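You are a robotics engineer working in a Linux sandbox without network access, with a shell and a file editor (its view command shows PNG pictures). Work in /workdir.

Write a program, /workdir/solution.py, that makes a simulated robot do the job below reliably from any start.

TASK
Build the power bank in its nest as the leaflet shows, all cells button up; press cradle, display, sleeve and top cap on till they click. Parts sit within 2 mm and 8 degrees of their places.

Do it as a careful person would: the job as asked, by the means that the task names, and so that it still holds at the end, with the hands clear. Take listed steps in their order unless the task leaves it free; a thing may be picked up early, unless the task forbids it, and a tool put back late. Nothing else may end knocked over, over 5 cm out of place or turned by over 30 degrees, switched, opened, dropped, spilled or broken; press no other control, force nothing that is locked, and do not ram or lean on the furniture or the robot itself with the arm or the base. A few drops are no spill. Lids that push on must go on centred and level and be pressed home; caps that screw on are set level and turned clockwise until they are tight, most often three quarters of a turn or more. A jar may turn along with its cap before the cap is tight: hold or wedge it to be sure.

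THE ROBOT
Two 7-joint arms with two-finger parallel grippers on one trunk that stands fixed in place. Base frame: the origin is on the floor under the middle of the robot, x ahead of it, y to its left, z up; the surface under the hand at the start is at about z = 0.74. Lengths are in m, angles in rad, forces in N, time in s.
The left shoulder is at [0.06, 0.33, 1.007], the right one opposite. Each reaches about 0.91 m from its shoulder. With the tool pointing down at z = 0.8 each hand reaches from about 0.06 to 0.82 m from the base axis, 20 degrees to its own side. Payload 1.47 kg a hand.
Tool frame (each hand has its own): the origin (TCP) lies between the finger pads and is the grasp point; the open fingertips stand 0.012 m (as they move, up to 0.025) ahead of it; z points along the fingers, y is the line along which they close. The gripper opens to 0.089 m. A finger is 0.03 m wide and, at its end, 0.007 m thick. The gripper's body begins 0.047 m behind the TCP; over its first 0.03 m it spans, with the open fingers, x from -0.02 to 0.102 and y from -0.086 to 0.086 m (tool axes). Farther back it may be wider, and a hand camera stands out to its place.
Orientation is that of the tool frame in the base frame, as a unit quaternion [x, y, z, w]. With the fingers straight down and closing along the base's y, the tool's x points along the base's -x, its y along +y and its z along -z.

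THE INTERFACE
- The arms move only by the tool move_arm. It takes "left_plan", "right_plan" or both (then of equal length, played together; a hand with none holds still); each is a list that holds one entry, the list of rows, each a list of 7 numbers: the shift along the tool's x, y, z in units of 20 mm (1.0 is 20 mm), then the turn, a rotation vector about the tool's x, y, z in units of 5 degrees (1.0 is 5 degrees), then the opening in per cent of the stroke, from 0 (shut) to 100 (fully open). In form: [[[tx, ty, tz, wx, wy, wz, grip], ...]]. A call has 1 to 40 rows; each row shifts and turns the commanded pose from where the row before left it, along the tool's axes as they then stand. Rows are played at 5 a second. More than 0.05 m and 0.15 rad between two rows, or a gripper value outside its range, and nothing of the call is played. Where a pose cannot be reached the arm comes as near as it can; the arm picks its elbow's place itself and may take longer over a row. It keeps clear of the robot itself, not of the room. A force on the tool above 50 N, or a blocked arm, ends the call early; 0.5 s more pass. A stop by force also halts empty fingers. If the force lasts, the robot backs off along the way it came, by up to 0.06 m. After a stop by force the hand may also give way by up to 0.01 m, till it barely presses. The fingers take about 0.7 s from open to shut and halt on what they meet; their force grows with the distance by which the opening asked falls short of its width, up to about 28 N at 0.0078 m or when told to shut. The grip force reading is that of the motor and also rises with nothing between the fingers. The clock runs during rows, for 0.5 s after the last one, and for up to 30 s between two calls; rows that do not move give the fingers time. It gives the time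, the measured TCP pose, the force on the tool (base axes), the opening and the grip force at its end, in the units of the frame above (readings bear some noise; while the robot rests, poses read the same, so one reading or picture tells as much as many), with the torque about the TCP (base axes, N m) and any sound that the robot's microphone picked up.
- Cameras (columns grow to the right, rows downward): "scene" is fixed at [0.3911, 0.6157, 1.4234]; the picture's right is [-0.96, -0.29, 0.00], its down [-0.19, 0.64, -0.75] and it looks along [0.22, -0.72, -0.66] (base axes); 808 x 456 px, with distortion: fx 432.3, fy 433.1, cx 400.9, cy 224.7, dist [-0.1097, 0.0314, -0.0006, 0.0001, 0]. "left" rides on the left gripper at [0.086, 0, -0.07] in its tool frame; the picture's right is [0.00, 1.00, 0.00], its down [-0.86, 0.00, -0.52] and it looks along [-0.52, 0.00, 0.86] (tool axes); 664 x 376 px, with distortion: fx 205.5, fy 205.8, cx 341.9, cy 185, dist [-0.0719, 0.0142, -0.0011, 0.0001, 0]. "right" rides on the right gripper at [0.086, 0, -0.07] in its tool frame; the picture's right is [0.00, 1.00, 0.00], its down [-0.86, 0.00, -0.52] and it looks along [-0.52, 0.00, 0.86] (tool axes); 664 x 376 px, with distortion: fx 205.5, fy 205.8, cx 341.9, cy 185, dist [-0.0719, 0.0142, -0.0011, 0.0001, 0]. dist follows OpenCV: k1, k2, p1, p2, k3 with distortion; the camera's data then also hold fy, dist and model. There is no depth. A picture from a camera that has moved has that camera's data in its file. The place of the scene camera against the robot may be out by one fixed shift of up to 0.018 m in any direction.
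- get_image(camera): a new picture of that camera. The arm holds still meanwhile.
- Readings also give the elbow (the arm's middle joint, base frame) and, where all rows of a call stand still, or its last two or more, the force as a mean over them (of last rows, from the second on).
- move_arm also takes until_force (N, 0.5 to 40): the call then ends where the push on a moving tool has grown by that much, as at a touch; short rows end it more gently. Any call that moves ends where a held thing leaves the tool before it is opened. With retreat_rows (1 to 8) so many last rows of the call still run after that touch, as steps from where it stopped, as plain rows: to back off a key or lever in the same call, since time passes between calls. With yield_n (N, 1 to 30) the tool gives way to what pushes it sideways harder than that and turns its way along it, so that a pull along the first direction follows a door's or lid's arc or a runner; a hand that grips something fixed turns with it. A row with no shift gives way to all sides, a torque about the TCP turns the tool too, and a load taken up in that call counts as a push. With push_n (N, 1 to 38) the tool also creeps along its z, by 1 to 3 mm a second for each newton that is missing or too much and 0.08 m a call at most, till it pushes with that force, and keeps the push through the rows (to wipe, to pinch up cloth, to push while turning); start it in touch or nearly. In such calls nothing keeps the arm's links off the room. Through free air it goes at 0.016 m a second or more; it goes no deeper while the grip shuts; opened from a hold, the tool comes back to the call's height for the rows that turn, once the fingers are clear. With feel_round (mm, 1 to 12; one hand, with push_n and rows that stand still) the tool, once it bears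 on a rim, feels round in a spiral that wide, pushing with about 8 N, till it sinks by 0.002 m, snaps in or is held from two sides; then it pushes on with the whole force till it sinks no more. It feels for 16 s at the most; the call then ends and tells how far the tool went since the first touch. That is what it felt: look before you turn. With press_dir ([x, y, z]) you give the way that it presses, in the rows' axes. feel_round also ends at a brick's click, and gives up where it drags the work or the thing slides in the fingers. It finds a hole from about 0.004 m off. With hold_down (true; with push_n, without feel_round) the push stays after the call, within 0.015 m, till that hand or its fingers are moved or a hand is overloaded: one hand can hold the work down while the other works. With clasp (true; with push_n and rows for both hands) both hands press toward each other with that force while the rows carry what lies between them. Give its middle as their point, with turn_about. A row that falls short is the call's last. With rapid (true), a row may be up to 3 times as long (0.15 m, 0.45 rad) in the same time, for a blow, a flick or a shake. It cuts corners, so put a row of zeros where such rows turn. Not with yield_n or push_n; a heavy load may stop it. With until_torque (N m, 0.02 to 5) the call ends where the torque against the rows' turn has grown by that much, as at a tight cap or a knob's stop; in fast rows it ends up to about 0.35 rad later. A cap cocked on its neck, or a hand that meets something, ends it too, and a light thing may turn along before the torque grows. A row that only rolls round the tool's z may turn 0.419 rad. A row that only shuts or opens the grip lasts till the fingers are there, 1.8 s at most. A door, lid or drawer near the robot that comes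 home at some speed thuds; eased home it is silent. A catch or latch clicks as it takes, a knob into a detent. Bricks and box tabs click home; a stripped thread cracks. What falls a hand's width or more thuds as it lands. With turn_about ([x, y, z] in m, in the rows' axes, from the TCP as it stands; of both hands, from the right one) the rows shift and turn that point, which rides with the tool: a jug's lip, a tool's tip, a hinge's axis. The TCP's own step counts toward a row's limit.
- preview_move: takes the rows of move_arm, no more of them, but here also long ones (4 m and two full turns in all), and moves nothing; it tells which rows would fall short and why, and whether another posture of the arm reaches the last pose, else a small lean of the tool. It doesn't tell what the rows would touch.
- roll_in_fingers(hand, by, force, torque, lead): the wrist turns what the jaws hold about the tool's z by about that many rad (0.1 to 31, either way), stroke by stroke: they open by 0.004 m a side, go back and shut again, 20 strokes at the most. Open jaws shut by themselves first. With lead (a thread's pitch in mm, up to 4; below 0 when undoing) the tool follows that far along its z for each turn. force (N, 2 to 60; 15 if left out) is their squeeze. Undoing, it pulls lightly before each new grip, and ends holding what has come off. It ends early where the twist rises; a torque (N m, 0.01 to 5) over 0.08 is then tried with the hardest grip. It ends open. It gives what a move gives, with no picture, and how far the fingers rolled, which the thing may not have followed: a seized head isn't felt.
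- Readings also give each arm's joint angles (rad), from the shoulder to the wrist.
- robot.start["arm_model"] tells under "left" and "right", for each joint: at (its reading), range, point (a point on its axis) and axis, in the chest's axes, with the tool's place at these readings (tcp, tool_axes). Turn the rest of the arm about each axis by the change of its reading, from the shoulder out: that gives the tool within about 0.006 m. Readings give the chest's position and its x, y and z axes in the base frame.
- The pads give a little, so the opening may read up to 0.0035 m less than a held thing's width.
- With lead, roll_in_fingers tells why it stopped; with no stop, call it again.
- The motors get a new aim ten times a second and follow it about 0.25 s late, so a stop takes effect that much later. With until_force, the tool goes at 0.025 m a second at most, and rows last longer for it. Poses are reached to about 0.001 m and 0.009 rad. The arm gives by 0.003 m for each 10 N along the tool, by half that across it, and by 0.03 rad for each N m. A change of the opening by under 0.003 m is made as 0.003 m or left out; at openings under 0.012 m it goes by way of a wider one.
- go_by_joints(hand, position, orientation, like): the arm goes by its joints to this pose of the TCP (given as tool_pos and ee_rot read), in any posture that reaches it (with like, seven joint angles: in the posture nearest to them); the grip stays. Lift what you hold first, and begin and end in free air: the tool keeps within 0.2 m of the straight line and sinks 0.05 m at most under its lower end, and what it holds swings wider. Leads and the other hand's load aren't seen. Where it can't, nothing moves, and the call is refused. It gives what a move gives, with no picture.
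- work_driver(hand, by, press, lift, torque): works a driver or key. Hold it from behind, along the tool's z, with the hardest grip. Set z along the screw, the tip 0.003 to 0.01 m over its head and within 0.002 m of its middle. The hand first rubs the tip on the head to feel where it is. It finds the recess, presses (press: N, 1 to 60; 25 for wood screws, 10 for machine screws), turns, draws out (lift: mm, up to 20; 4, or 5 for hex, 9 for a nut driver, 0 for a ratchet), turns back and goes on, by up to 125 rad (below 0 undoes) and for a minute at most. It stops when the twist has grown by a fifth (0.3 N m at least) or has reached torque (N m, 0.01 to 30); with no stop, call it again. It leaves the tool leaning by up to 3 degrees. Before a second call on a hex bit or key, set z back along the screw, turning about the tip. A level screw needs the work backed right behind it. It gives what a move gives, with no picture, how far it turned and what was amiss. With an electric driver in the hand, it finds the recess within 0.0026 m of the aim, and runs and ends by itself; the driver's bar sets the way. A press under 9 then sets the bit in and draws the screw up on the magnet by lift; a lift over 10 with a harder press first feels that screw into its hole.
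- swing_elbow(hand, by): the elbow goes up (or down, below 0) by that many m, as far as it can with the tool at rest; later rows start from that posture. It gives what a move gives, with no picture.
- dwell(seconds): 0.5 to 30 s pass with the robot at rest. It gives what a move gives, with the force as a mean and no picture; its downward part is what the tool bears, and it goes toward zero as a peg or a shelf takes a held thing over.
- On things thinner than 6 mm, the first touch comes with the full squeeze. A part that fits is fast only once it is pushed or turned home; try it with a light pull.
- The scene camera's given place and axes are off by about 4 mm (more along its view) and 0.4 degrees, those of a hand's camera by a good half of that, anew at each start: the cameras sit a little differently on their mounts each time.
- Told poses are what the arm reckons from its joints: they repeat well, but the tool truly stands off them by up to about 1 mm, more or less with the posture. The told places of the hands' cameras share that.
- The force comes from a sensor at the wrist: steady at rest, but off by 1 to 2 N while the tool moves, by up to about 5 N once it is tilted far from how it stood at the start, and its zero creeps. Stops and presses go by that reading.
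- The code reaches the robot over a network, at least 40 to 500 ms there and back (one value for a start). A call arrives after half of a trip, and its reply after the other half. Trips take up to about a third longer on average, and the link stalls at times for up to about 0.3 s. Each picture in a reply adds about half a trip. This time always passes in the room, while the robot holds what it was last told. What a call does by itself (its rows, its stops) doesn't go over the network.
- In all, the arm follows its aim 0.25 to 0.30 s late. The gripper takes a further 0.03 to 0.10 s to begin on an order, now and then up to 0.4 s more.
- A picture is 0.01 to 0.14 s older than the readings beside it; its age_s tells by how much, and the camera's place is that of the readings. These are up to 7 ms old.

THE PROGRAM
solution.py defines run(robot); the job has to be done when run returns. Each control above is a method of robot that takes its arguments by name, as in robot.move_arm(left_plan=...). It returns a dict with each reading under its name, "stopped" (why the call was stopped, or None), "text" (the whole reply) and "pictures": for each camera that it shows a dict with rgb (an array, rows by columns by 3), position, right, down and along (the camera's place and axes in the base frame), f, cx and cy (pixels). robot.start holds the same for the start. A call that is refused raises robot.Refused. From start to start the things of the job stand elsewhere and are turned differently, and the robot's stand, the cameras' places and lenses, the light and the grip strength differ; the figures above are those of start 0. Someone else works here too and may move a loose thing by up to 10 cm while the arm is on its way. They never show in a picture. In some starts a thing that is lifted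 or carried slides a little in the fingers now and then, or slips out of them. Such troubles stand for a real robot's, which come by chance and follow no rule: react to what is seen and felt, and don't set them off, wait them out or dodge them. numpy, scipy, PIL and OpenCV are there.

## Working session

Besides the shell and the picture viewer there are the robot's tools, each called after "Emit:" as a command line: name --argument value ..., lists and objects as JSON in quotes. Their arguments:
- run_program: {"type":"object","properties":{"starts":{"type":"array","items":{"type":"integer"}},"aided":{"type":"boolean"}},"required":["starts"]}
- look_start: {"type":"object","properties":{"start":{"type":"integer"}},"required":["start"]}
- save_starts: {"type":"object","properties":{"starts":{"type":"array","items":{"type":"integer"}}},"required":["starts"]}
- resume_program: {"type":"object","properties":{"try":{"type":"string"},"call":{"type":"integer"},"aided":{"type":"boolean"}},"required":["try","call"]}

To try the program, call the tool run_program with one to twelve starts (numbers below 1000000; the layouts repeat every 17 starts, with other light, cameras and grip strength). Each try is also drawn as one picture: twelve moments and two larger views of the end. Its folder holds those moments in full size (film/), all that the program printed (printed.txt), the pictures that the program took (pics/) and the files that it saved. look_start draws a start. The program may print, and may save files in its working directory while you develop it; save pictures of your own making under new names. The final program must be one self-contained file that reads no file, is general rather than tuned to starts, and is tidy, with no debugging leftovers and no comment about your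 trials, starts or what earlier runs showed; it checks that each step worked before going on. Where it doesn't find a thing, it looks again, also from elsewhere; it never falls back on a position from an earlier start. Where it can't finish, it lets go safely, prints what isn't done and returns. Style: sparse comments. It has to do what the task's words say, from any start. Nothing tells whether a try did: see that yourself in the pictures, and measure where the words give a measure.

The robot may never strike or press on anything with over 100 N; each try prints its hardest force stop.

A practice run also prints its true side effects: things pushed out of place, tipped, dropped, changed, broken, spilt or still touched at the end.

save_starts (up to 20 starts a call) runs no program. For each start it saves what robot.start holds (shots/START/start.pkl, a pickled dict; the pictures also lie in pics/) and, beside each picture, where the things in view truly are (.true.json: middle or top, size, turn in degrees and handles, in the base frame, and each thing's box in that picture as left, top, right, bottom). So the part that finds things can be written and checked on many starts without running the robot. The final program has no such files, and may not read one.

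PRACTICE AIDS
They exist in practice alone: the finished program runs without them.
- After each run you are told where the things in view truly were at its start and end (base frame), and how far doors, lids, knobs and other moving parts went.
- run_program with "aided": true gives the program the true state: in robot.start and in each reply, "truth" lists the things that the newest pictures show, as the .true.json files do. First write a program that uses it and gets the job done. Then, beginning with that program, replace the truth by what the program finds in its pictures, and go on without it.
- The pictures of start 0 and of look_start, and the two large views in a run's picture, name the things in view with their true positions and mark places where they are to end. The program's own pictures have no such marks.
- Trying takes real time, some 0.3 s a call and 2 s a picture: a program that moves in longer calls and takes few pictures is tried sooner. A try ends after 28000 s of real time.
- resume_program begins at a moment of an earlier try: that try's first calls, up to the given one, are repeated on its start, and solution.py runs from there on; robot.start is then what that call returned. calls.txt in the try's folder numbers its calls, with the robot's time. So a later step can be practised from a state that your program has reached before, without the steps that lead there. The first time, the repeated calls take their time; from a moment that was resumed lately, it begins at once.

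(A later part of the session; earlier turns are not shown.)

Emit:
run_program --starts '[166,167,168,169,170,171,172,173,174,175,176,177]'

```text
start 166: the program ran to its end; ended at 851 s after 489 calls; force stops 0; side effects: none; picture: runs/064_start166/film.png
truly, at the start (base frame, m): contact plate middle [0.545, 0.045, 0.755], turned -90.0 degrees; lithium cell middle [0.626, -0.19, 0.778], turned 23.0 degrees; lithium cell middle [0.64, -0.249, 0.778], turned -82.0 degrees; lithium cell middle [0.759, -0.131, 0.778], turned 54.0 degrees; lithium cell middle [0.643, -0.392, 0.778], turned -3.0 degrees; lithium cell middle [0.707, -0.073, 0.778], turned -50.0 degrees; lithium cell middle [0.66, -0.301, 0.778], turned -15.0 degrees; lithium cell middle [0.716, -0.017, 0.778], turned 75.0 degrees; lithium cell middle [0.783, -0.321, 0.778], turned -123.0 degrees; cell spacer middle [0.744, 0.064, 0.756], turned -115.0 degrees; contact bar middle [0.535, 0.17, 0.758], turned -90.0 degrees; contact bar middle [0.58, 0.17, 0.758], turned -90.0 degrees; charging board middle [0.65, 0.17, 0.76], turned -90.0 degrees; power button cap middle [0.775, -0.034, 0.751], turned 33.0 degrees; cell cradle middle [0.644, 0.072, 0.76], turned -101.0 degrees; charge display middle [0.727, 0.233, 0.751], turned -86.0 degrees
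truly, at the end (base frame, m): lithium cell middle [0.631, -0.115, 0.791], turned -47.0 degrees; lithium cell middle [0.61, -0.115, 0.791], turned -154.0 degrees; cell spacer middle [0.62, -0.084, 0.825], turned -90.0 degrees; charging board middle [0.62, -0.084, 0.837], turned -90.0 degrees; cell cradle middle [0.62, -0.084, 0.77], turned -90.0 degrees; charge display middle [0.62, -0.09, 0.838], turned -90.0 degrees; metal sleeve middle [0.62, -0.084, 0.797], turned 90.0 degrees; top cap middle [0.62, -0.084, 0.841], turned -90.0 degrees
the power bank is built

start 167: the program ran to its end; ended at 1216 s after 700 calls; force stops 0; side effects: none; picture: runs/064_start167/film.png
truly, at the start (base frame, m): contact plate middle [0.495, 0.095, 0.755], turned -90.0 degrees; lithium cell middle [0.734, 0.079, 0.778], turned -127.0 degrees; lithium cell middle [0.725, -0.051, 0.778], turned 130.0 degrees; lithium cell middle [0.58, -0.126, 0.778], turned 54.0 degrees; lithium cell middle [0.7, -0.343, 0.778], turned -163.0 degrees; lithium cell middle [0.622, -0.258, 0.778], turned -154.0 degrees; lithium cell middle [0.718, -0.104, 0.778], turned 72.0 degrees; lithium cell middle [0.636, 0.022, 0.778], turned -157.0 degrees; lithium cell middle [0.754, -0.324, 0.772], turned 111.0 degrees; cell spacer middle [0.634, -0.055, 0.756], turned 89.0 degrees; contact bar middle [0.485, 0.22, 0.758], turned -90.0 degrees; contact bar middle [0.53, 0.22, 0.758], turned -90.0 degrees; charging board middle [0.6, 0.22, 0.76], turned -90.0 degrees; power button cap middle [0.581, 0.159, 0.751], turned -46.0 degrees; cell cradle middle [0.57, 0.095, 0.76], turned -90.0 degrees; charge display middle [0.579, 0.302, 0.751], turned -42.0 degrees
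truly, at the end (base frame, m): lithium cell middle [0.58, -0.065, 0.791], turned 45.0 degrees; lithium cell middle [0.56, -0.065, 0.791], turned 158.0 degrees; cell spacer middle [0.57, -0.035, 0.825], turned 91.0 degrees; charging board middle [0.57, -0.035, 0.837], turned -89.0 degrees; cell cradle middle [0.57, -0.035, 0.77], turned -89.0 degrees; charge display middle [0.57, -0.041, 0.838], turned -90.0 degrees; metal sleeve middle [0.57, -0.035, 0.797], turned 91.0 degrees; top cap middle [0.57, -0.035, 0.841], turned -89.0 degrees; power bank base middle [0.57, -0.035, 0.755], turned -89.0 degrees
the contact plate slipped out of the fingers; looking again
the contact plate was missed; looking again
the cell slipped out of the fingers; looking again
the contact bar slipped out of the fingers; looking again
the contact bar slipped out of the fingers; looking again
the power bank is built

start 168: the program ran to its end; ended at 947 s after 487 calls; force stops 0; side effects: none; picture: runs/064_start168/film.png
truly, at the start (base frame, m): contact plate middle [0.495, 0.195, 0.755], turned -90.0 degrees; lithium cell middle [0.554, -0.087, 0.778], turned 111.0 degrees; lithium cell middle [0.692, 0.014, 0.778], turned 92.0 degrees; lithium cell middle [0.562, -0.051, 0.778], turned 162.0 degrees; lithium cell middle [0.739, -0.176, 0.778], turned -146.0 degrees; lithium cell middle [0.59, -0.089, 0.778], turned 86.0 degrees; lithium cell middle [0.731, -0.029, 0.778], turned 20.0 degrees; lithium cell middle [0.629, 0.1, 0.778], turned 104.0 degrees; lithium cell middle [0.647, -0.199, 0.778], turned -46.0 degrees; cell spacer middle [0.712, 0.144, 0.756], turned -71.0 degrees; contact bar middle [0.485, 0.32, 0.758], turned -90.0 degrees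; contact bar middle [0.53, 0.32, 0.758], turned -90.0 degrees; charging board middle [0.6, 0.32, 0.76], turned -90.0 degrees; cell cradle middle [0.57, 0.195, 0.76], turned -90.0 degrees; charge display middle [0.72, 0.367, 0.751], turned 115.0 degrees; metal sleeve middle [0.477, 0.017, 0.769], turned -164.0 degrees
truly, at the end (base frame, m): charging board middle [0.57, 0.066, 0.837], turned -89.0 degrees; power button cap middle [0.57, 0.037, 0.838], turned 46.0 degrees; charge display middle [0.57, 0.06, 0.838], turned 90.0 degrees; metal sleeve middle [0.57, 0.066, 0.797], turned 91.0 degrees; top cap middle [0.57, 0.066, 0.841], turned -89.0 degrees; power bank base middle [0.57, 0.066, 0.755], turned -90.0 degrees; green work board middle [0.59, 0.065, 0.752], turned -90.0 degrees
the power bank is built

start 169: the program ran to its end; ended at 758 s after 443 calls; force stops 0; side effects: none; picture: runs/064_start169/film.png
truly, at the start (base frame, m): contact plate middle [0.545, 0.195, 0.755], turned -90.0 degrees; lithium cell middle [0.746, 0.195, 0.778], turned -103.0 degrees; lithium cell middle [0.625, -0.087, 0.778], turned -12.0 degrees; lithium cell middle [0.778, 0.019, 0.778], turned -60.0 degrees; lithium cell middle [0.765, -0.252, 0.778], turned 154.0 degrees; lithium cell middle [0.731, 0.01, 0.778], turned -119.0 degrees; lithium cell middle [0.783, 0.107, 0.778], turned 99.0 degrees; lithium cell middle [0.615, -0.009, 0.778], turned -135.0 degrees; lithium cell middle [0.685, -0.257, 0.778], turned -172.0 degrees; cell spacer middle [0.709, 0.097, 0.756], turned 156.0 degrees; contact bar middle [0.535, 0.32, 0.758], turned -90.0 degrees; contact bar middle [0.58, 0.32, 0.758], turned -90.0 degrees; charging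 board middle [0.65, 0.32, 0.76], turned -90.0 degrees; power button cap middle [0.66, 0.19, 0.751], turned 173.0 degrees; cell cradle middle [0.62, 0.195, 0.76], turned -90.0 degrees; charge display middle [0.707, 0.4, 0.751], turned -37.0 degrees
truly, at the end (base frame, m): charging board middle [0.62, 0.065, 0.837], turned -90.0 degrees; power button cap middle [0.621, 0.036, 0.838], turned 30.0 degrees; charge display middle [0.62, 0.059, 0.838], turned -89.0 degrees; metal sleeve middle [0.62, 0.065, 0.797], turned 91.0 degrees; top cap middle [0.62, 0.065, 0.841], turned -89.0 degrees
the power bank is built

start 170: the program ran to its end; ended at 1286 s after 642 calls; force stops 0; side effects: none; picture: runs/064_start170/film.png
truly, at the start (base frame, m): contact plate middle [0.545, 0.095, 0.755], turned -90.0 degrees; lithium cell middle [0.636, -0.116, 0.778], turned -35.0 degrees; lithium cell middle [0.765, -0.083, 0.778], turned 90.0 degrees; lithium cell middle [0.702, -0.06, 0.778], turned 75.0 degrees; lithium cell middle [0.727, -0.321, 0.778], turned -96.0 degrees; lithium cell middle [0.611, -0.195, 0.778], turned 100.0 degrees; lithium cell middle [0.675, -0.224, 0.778], turned -164.0 degrees; lithium cell middle [0.777, -0.048, 0.778], turned -34.0 degrees; lithium cell middle [0.688, -0.343, 0.778], turned 12.0 degrees; cell spacer middle [0.702, 0.056, 0.756], turned 105.0 degrees; contact bar middle [0.535, 0.22, 0.758], turned -90.0 degrees; contact bar middle [0.58, 0.22, 0.758], turned -90.0 degrees; charging board middle [0.65, 0.22, 0.76], turned -90.0 degrees; power button cap middle [0.786, 0.185, 0.751], turned -137.0 degrees; cell cradle middle [0.62, 0.095, 0.76], turned -90.0 degrees; charge display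 middle [0.626, 0.318, 0.745], turned 22.0 degrees
truly, at the end (base frame, m): cell cradle middle [0.62, -0.035, 0.77], turned -90.0 degrees; charge display middle [0.621, -0.041, 0.838], turned 89.0 degrees; metal sleeve middle [0.62, -0.035, 0.797], turned 90.0 degrees; top cap middle [0.62, -0.035, 0.841], turned -90.0 degrees
the cell slipped out of the fingers; looking again
the spacer has moved; looking again
the button slipped out of the fingers; looking again
the button has moved; looking again
the power bank is built

start 171: the program ran to its end; ended at 824 s after 480 calls; force stops 0; side effects: none; picture: runs/064_start171/film.png
truly, at the start (base frame, m): contact plate middle [0.495, 0.145, 0.755], turned -90.0 degrees; lithium cell middle [0.621, -0.125, 0.778], turned 166.0 degrees; lithium cell middle [0.732, 0.035, 0.778], turned -177.0 degrees; lithium cell middle [0.568, -0.186, 0.778], turned -28.0 degrees; lithium cell middle [0.73, -0.246, 0.778], turned 179.0 degrees; lithium cell middle [0.729, -0.12, 0.778], turned 6.0 degrees; lithium cell middle [0.621, -0.05, 0.778], turned 30.0 degrees; lithium cell middle [0.61, -0.183, 0.778], turned 137.0 degrees; lithium cell middle [0.685, -0.253, 0.778], turned 20.0 degrees; cell spacer middle [0.671, 0.054, 0.756], turned -60.0 degrees; contact bar middle [0.485, 0.27, 0.758], turned -90.0 degrees; contact bar middle [0.53, 0.27, 0.758], turned -90.0 degrees; charging board middle [0.6, 0.27, 0.76], turned -90.0 degrees; power button cap middle [0.733, 0.192, 0.751], turned 35.0 degrees; cell cradle middle [0.65, 0.159, 0.76], turned 111.0 degrees; charge display middle [0.652, 0.362, 0.749], turned -114.0 degrees
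truly, at the end (base frame, m): charge display middle [0.57, 0.01, 0.838], turned -90.0 degrees; metal sleeve middle [0.57, 0.015, 0.797], turned 91.0 degrees; top cap middle [0.57, 0.015, 0.841], turned -89.0 degrees; power bank base middle [0.57, 0.015, 0.755], turned -90.0 degrees
the power bank is built

start 172: the program ran to its end; ended at 967 s after 547 calls; force stops 1, the hardest at 50 N; side effects: none; picture: runs/064_start172/film.png
truly, at the start (base frame, m): contact plate middle [0.495, 0.145, 0.755], turned -90.0 degrees; lithium cell middle [0.692, -0.018, 0.778], turned 59.0 degrees; lithium cell middle [0.638, -0.025, 0.778], turned -165.0 degrees; lithium cell middle [0.739, 0.033, 0.778], turned 79.0 degrees; lithium cell middle [0.655, -0.304, 0.778], turned 73.0 degrees; lithium cell middle [0.652, 0.022, 0.778], turned -6.0 degrees; lithium cell middle [0.578, -0.098, 0.778], turned -131.0 degrees; lithium cell middle [0.564, -0.142, 0.778], turned -80.0 degrees; lithium cell middle [0.698, -0.239, 0.778], turned -132.0 degrees; cell spacer middle [0.682, 0.112, 0.756], turned -171.0 degrees; contact bar middle [0.485, 0.27, 0.758], turned -90.0 degrees; contact bar middle [0.53, 0.27, 0.758], turned -90.0 degrees; charging board middle [0.6, 0.27, 0.76], turned -90.0 degrees; cell cradle middle [0.57, 0.145, 0.76], turned -90.0 degrees; charge display middle [0.555, 0.347, 0.751], turned -56.0 degrees; metal sleeve middle [0.456, -0.215, 0.769], turned -121.0 degrees
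truly, at the end (base frame, m): charging board middle [0.57, 0.016, 0.837], turned -90.0 degrees; power button cap middle [0.57, -0.013, 0.838], turned 180.0 degrees; charge display middle [0.57, 0.01, 0.838], turned -90.0 degrees; metal sleeve middle [0.57, 0.016, 0.797], turned 90.0 degrees; top cap middle [0.57, 0.016, 0.841], turned -90.0 degrees; power bank base middle [0.57, 0.016, 0.755], turned -90.0 degrees
the contact bar cannot be taken hold of; looking again
the power bank is built

start 173: the program ran to its end; ended at 1122 s after 614 calls; force stops 0; side effects: none; picture: runs/064_start173/film.png
truly, at the start (base frame, m): contact plate middle [0.495, 0.095, 0.755], turned -90.0 degrees; lithium cell middle [0.571, 0.04, 0.778], turned -30.0 degrees; lithium cell middle [0.548, 0.088, 0.778], turned -88.0 degrees; lithium cell middle [0.699, 0.077, 0.778], turned -116.0 degrees; lithium cell middle [0.622, -0.334, 0.778], turned 42.0 degrees; lithium cell middle [0.69, 0.004, 0.778], turned 117.0 degrees; lithium cell middle [0.564, -0.166, 0.778], turned 149.0 degrees; lithium cell middle [0.614, -0.187, 0.778], turned 80.0 degrees; lithium cell middle [0.581, -0.42, 0.749], turned 177.0 degrees; cell spacer middle [0.65, 0.095, 0.756], turned -90.0 degrees; contact bar middle [0.485, 0.22, 0.758], turned -90.0 degrees; contact bar middle [0.53, 0.22, 0.758], turned -90.0 degrees; charging board middle [0.6, 0.22, 0.76], turned -90.0 degrees; power button cap middle [0.723, 0.01, 0.751], turned 56.0 degrees; cell cradle middle [0.68, -0.083, 0.76], turned 179.0 degrees; charge display middle [0.718, 0.318, 0.745], turned 83.0 degrees
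truly, at the end (base frame, m): charge display middle [0.57, -0.04, 0.838], turned 90.0 degrees; metal sleeve middle [0.57, -0.034, 0.797], turned 90.0 degrees; top cap middle [0.57, -0.034, 0.841], turned -90.0 degrees; power bank base middle [0.57, -0.034, 0.755], turned -90.0 degrees
the cradle has moved; looking again
the cell slipped out of the fingers; looking again
the power bank is built

start 174: the program ran to its end; ended at 713 s after 450 calls; force stops 0; side effects: none; picture: runs/064_start174/film.png
truly, at the start (base frame, m): contact plate middle [0.545, 0.045, 0.755], turned -90.0 degrees; lithium cell middle [0.775, -0.095, 0.778], turned 146.0 degrees; lithium cell middle [0.761, -0.001, 0.778], turned -5.0 degrees; lithium cell middle [0.786, -0.193, 0.778], turned -55.0 degrees; lithium cell middle [0.692, -0.359, 0.778], turned 8.0 degrees; lithium cell middle [0.753, -0.134, 0.778], turned 126.0 degrees; lithium cell middle [0.623, -0.222, 0.778], turned 160.0 degrees; lithium cell middle [0.718, -0.127, 0.778], turned 13.0 degrees; lithium cell middle [0.606, -0.321, 0.778], turned -102.0 degrees; cell spacer middle [0.747, 0.129, 0.756], turned -40.0 degrees; contact bar middle [0.535, 0.17, 0.758], turned -90.0 degrees; contact bar middle [0.58, 0.17, 0.758], turned -90.0 degrees; charging board middle [0.65, 0.17, 0.76], turned -90.0 degrees; power button cap middle [0.688, -0.081, 0.751], turned 153.0 degrees; cell cradle middle [0.642, 0.059, 0.76], turned 158.0 degrees; charge display middle [0.646, 0.236, 0.751], turned 112.0 degrees
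truly, at the end (base frame, m): lithium cell middle [0.631, -0.115, 0.791], turned -28.0 degrees; lithium cell middle [0.611, -0.116, 0.791], turned -89.0 degrees; cell spacer middle [0.62, -0.085, 0.825], turned -89.0 degrees; charging board middle [0.62, -0.085, 0.837], turned -89.0 degrees; cell cradle middle [0.62, -0.085, 0.77], turned 91.0 degrees; charge display middle [0.621, -0.091, 0.838], turned 91.0 degrees; metal sleeve middle [0.62, -0.085, 0.797], turned 91.0 degrees; top cap middle [0.62, -0.085, 0.841], turned -89.0 degrees
the power bank is built

start 175: the program ran to its end; ended at 1046 s after 611 calls; force stops 0; side effects: none; picture: runs/064_start175/film.png
truly, at the start (base frame, m): contact plate middle [0.495, 0.145, 0.755], turned -90.0 degrees; lithium cell middle [0.629, 0.067, 0.778], turned -111.0 degrees; lithium cell middle [0.655, 0.01, 0.778], turned 27.0 degrees; lithium cell middle [0.578, -0.192, 0.778], turned 16.0 degrees; lithium cell middle [0.595, -0.284, 0.778], turned 51.0 degrees; lithium cell middle [0.621, -0.038, 0.778], turned -157.0 degrees; lithium cell middle [0.721, 0.029, 0.778], turned 168.0 degrees; lithium cell middle [0.734, -0.133, 0.778], turned -132.0 degrees; lithium cell middle [0.701, -0.251, 0.778], turned -141.0 degrees; cell spacer middle [0.654, 0.119, 0.756], turned -8.0 degrees; contact bar middle [0.485, 0.27, 0.758], turned -90.0 degrees; contact bar middle [0.53, 0.27, 0.758], turned -90.0 degrees; charging board middle [0.6, 0.27, 0.76], turned -90.0 degrees; power button cap middle [0.7, 0.206, 0.751], turned 96.0 degrees; cell cradle middle [0.57, 0.145, 0.76], turned -90.0 degrees; charge display middle [0.724, 0.284, 0.751], turned 171.0 degrees
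truly, at the end (base frame, m): charging board middle [0.57, 0.015, 0.837], turned -89.0 degrees; power button cap middle [0.57, -0.014, 0.838], turned 54.0 degrees; charge display middle [0.57, 0.009, 0.838], turned 91.0 degrees; metal sleeve middle [0.57, 0.015, 0.797], turned 91.0 degrees; top cap middle [0.57, 0.015, 0.841], turned -89.0 degrees; power bank base middle [0.57, 0.015, 0.755], turned -89.0 degrees
the cell slipped out of the fingers; looking again
the contact bar slipped out of the fingers; looking again
the power bank is built

start 176: the program ran to its end; ended at 1674 s after 852 calls; force stops 0; side effects: none; picture: runs/064_start176/film.png
truly, at the start (base frame, m): contact plate middle [0.495, 0.195, 0.755], turned -90.0 degrees; lithium cell middle [0.698, 0.216, 0.778], turned -67.0 degrees; lithium cell middle [0.715, 0.063, 0.778], turned -131.0 degrees; lithium cell middle [0.59, -0.033, 0.778], turned 87.0 degrees; lithium cell middle [0.614, -0.232, 0.778], turned -30.0 degrees; lithium cell middle [0.677, 0.022, 0.778], turned 168.0 degrees; lithium cell middle [0.723, -0.009, 0.778], turned -115.0 degrees; lithium cell middle [0.578, -0.08, 0.778], turned 116.0 degrees; lithium cell middle [0.658, -0.255, 0.778], turned 108.0 degrees; cell spacer middle [0.651, 0.136, 0.756], turned 93.0 degrees; contact bar middle [0.485, 0.32, 0.758], turned -90.0 degrees; contact bar middle [0.53, 0.32, 0.758], turned -90.0 degrees; charging board middle [0.6, 0.32, 0.76], turned -90.0 degrees; power button cap middle [0.695, 0.126, 0.751], turned -64.0 degrees; cell cradle middle [0.57, 0.195, 0.76], turned -90.0 degrees; charge display middle [0.651, 0.319, 0.751], turned -166.0 degrees
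truly, at the end (base frame, m): charging board middle [0.57, 0.065, 0.837], turned -89.0 degrees; power button cap middle [0.57, 0.035, 0.838], turned 159.0 degrees; charge display middle [0.57, 0.059, 0.838], turned 91.0 degrees; metal sleeve middle [0.57, 0.065, 0.797], turned -89.0 degrees; top cap middle [0.57, 0.065, 0.841], turned -89.0 degrees; green work board middle [0.59, 0.065, 0.752], turned -90.0 degrees
the button slipped out of the fingers; looking again
the right arm was stopped: a pose is out of reach; looking again
the button was missed; looking again
the button has moved; looking again
the button was missed; looking again
the sleeve was missed; looking again
the sleeve slipped out of the fingers; looking again
the top cap slipped out of the fingers; looking again
the power bank is built

start 177: the program ran to its end; ended at 747 s after 471 calls; force stops 0; side effects: none; picture: runs/064_start177/film.png
truly, at the start (base frame, m): contact plate middle [0.495, 0.195, 0.755], turned -90.0 degrees; lithium cell middle [0.682, 0.147, 0.778], turned -170.0 degrees; lithium cell middle [0.608, -0.038, 0.778], turned 54.0 degrees; lithium cell middle [0.589, -0.134, 0.778], turned 159.0 degrees; lithium cell middle [0.584, -0.18, 0.778], turned 116.0 degrees; lithium cell middle [0.7, 0.183, 0.778], turned 116.0 degrees; lithium cell middle [0.737, -0.041, 0.778], turned -132.0 degrees; lithium cell middle [0.619, -0.009, 0.778], turned 18.0 degrees; lithium cell middle [0.719, -0.256, 0.778], turned 4.0 degrees; cell spacer middle [0.613, 0.215, 0.756], turned -32.0 degrees; contact bar middle [0.485, 0.32, 0.758], turned -90.0 degrees; contact bar middle [0.53, 0.32, 0.758], turned -90.0 degrees; charging board middle [0.6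, 0.32, 0.76], turned -90.0 degrees; power button cap middle [0.617, 0.107, 0.751], turned -55.0 degrees; cell cradle middle [0.696, 0.073, 0.76], turned 7.0 degrees; charge display middle [0.641, 0.4, 0.751], turned -166.0 degrees
truly, at the end (base frame, m): charging board middle [0.57, 0.066, 0.837], turned -90.0 degrees; power button cap middle [0.57, 0.037, 0.838], turned -110.0 degrees; charge display middle [0.57, 0.06, 0.838], turned 90.0 degrees; metal sleeve middle [0.57, 0.065, 0.797], turned 90.0 degrees; top cap middle [0.57, 0.065, 0.841], turned -90.0 degrees; power bank base middle [0.57, 0.065, 0.755], turned -90.0 degrees; green work board middle [0.59, 0.065, 0.752], turned -90.0 degrees
the power bank is built
```

```bash
cd /workdir; cat dev/audit.py; echo ----; grep -n -i "force\|stopp" runs/064_start172/calls.txt | grep -vi "until_force" | head -20; head -5 runs/064_start172/calls.txt | cut -c1-300; ls runs/064_start172 | head
```

```text
import sys; sys.path.insert(0,'/workdir/dev')
from lib import *
def stack(x,y,n):
    S=[Thing(BASE,shift(x,y,0.746)@spin('z',-90))]
    for st in STEPS[:n]:
        sup,=(t for t in S if t.kind is st.support); S.append(Thing(st.kind,sup.T@pose(np.multiply(st.place,MM))))
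    return S
def one(a):
    n,s,x,y=a; d=rundir(n,s); P=[]
    for f in sorted(glob.glob(d+'/pics/*.json'),key=lambda f:int(os.path.basename(f).split('_')[0])):
        j=json.load(open(f))
        if 'scene' in f: continue
        F=told(j); v=apply(inv(F),np.array([x,y,.83]))
        if norm(v)<.2 and v[2]>.7*norm(v) and np.hypot(F[0,3]-x,F[1,3]-y)<.1:
            j['rgb']=cv2.imread(f[:-4]+'png')[:,:,::-1]; p=Picture(j,F@inv(CAMERA),CAMERA,.03); p.f=f; P.append(p)
    out=[]; S=stack(x,y,18); T=S[0].T
    def colour(p,pts):
        v=apply(inv(p.frame),np.array(pts)); uv=(v[:,:2]/v[:,2:]*p.focal+p.centre).round().astype(int).clip(0,(663,375))
        return 255*(p.light[uv[:,1],uv[:,0]]/255)**(1/GAMMA)
    at=lambda pts:apply(T,np.array(pts)*MM)
    gold=lambda p:np.sort((colour(p,at([(a,b,11.8) for a,b in SITES]))@(1,0,-1)))[2:].mean()
    cells=lambda p:np.sort(colour(p,at([(a,b,77.5) for a,b in SITES])).min(1))[1]+np.sort(colour(p,at([(a+8.3,b,77) for a,b in SITES]))@(-1,1,0))[3]
    bars=lambda p:np.sort(colour(p,at([(a,b,79) for a in (-33,-20,20,33) for b in (-10,10)]))@(1,0,-1))[0]
    red=lambda p:colour(p,[S[16].top])[0]@(1,-.5,-.5)+.5*min(np.sort(colour(p,at([(a,b,87.2) for a in (-30,0,15,30) for b in (-14,14)]))@(-1,0,1))[1],25)
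    i1=int(np.argmax([gold(p) for p in P[:25]])); i3=30+int(np.argmax([bars(p) for p in P[30:]])); i4=int(np.argmax([red(p) for p in P]))
    i2=i1+int(np.argmax([fit(merged(S[3:11],T),T,[p],(2,2,2,0,0,1),rounds=2).score if k>i3-i1-22 else 0 for k,p in enumerate(P[i1:i3])]))
    for i,sh in ((i1,S[1:2]),(i2,S[3:11]),(i3,S[11:14]),(i4,S[14:17]),(len(P)-1,S[18:])):
        im=np.ascontiguousarray(overlay(P[i],merged(sh,T),T,size=210,lines=False))
        cv2.putText(im,'%d %s'%(s,os.path.basename(P[i].f)[:-5]),(2,12),0,.45,(255,255,0),1); out.append(im)
    return out
if __name__=='__main__':
    os.system('rm -f /tmp/audit*.png'); n=int(sys.argv[1]); A=[(n,*[t(v) for t,v in zip((int,float,float),a.split(','))]) for a in sys.argv[2:]]
    R=multiprocessing.Pool(2).map(one,A,1)
    for k in range(0,len(R),6): sheet([r[j] for j in range(5) for r in R[k:k+6]],'/tmp/audit%d.png'%(k//6),cols=len(R[k:k+6]))
----
1 1.0 s swing_elbow
2 2.4 s swing_elbow
3 4.8 s go_by_joints
4 5.7 s move_arm
5 9.7 s go_by_joints
calls.txt
film
film.png
pics
printed.txt
solution.py
```

```bash
cd /workdir; time python3 dev/audit.py 64 166,0.62,-0.084 167,0.57,-0.035 168,0.57,0.066 169,0.62,0.065 170,0.62,-0.035 171,0.57,0.015 172,0.57,0.016 173,0.57,-0.034 174,0.62,-0.085 175,0.57,0.015 176,0.57,0.065 177,0.57,0.065; ls /tmp/audit*; awk '{print NF}' runs/064_start172/calls.txt | sort | uniq -c; awk 'NF>4' runs/064_start172/calls.txt | head -40
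```

```text
/tmp/audit0.png
/tmp/audit1.png
    547 4
real	0m14.322s
user	0m22.479s
sys	0m1.219s
```

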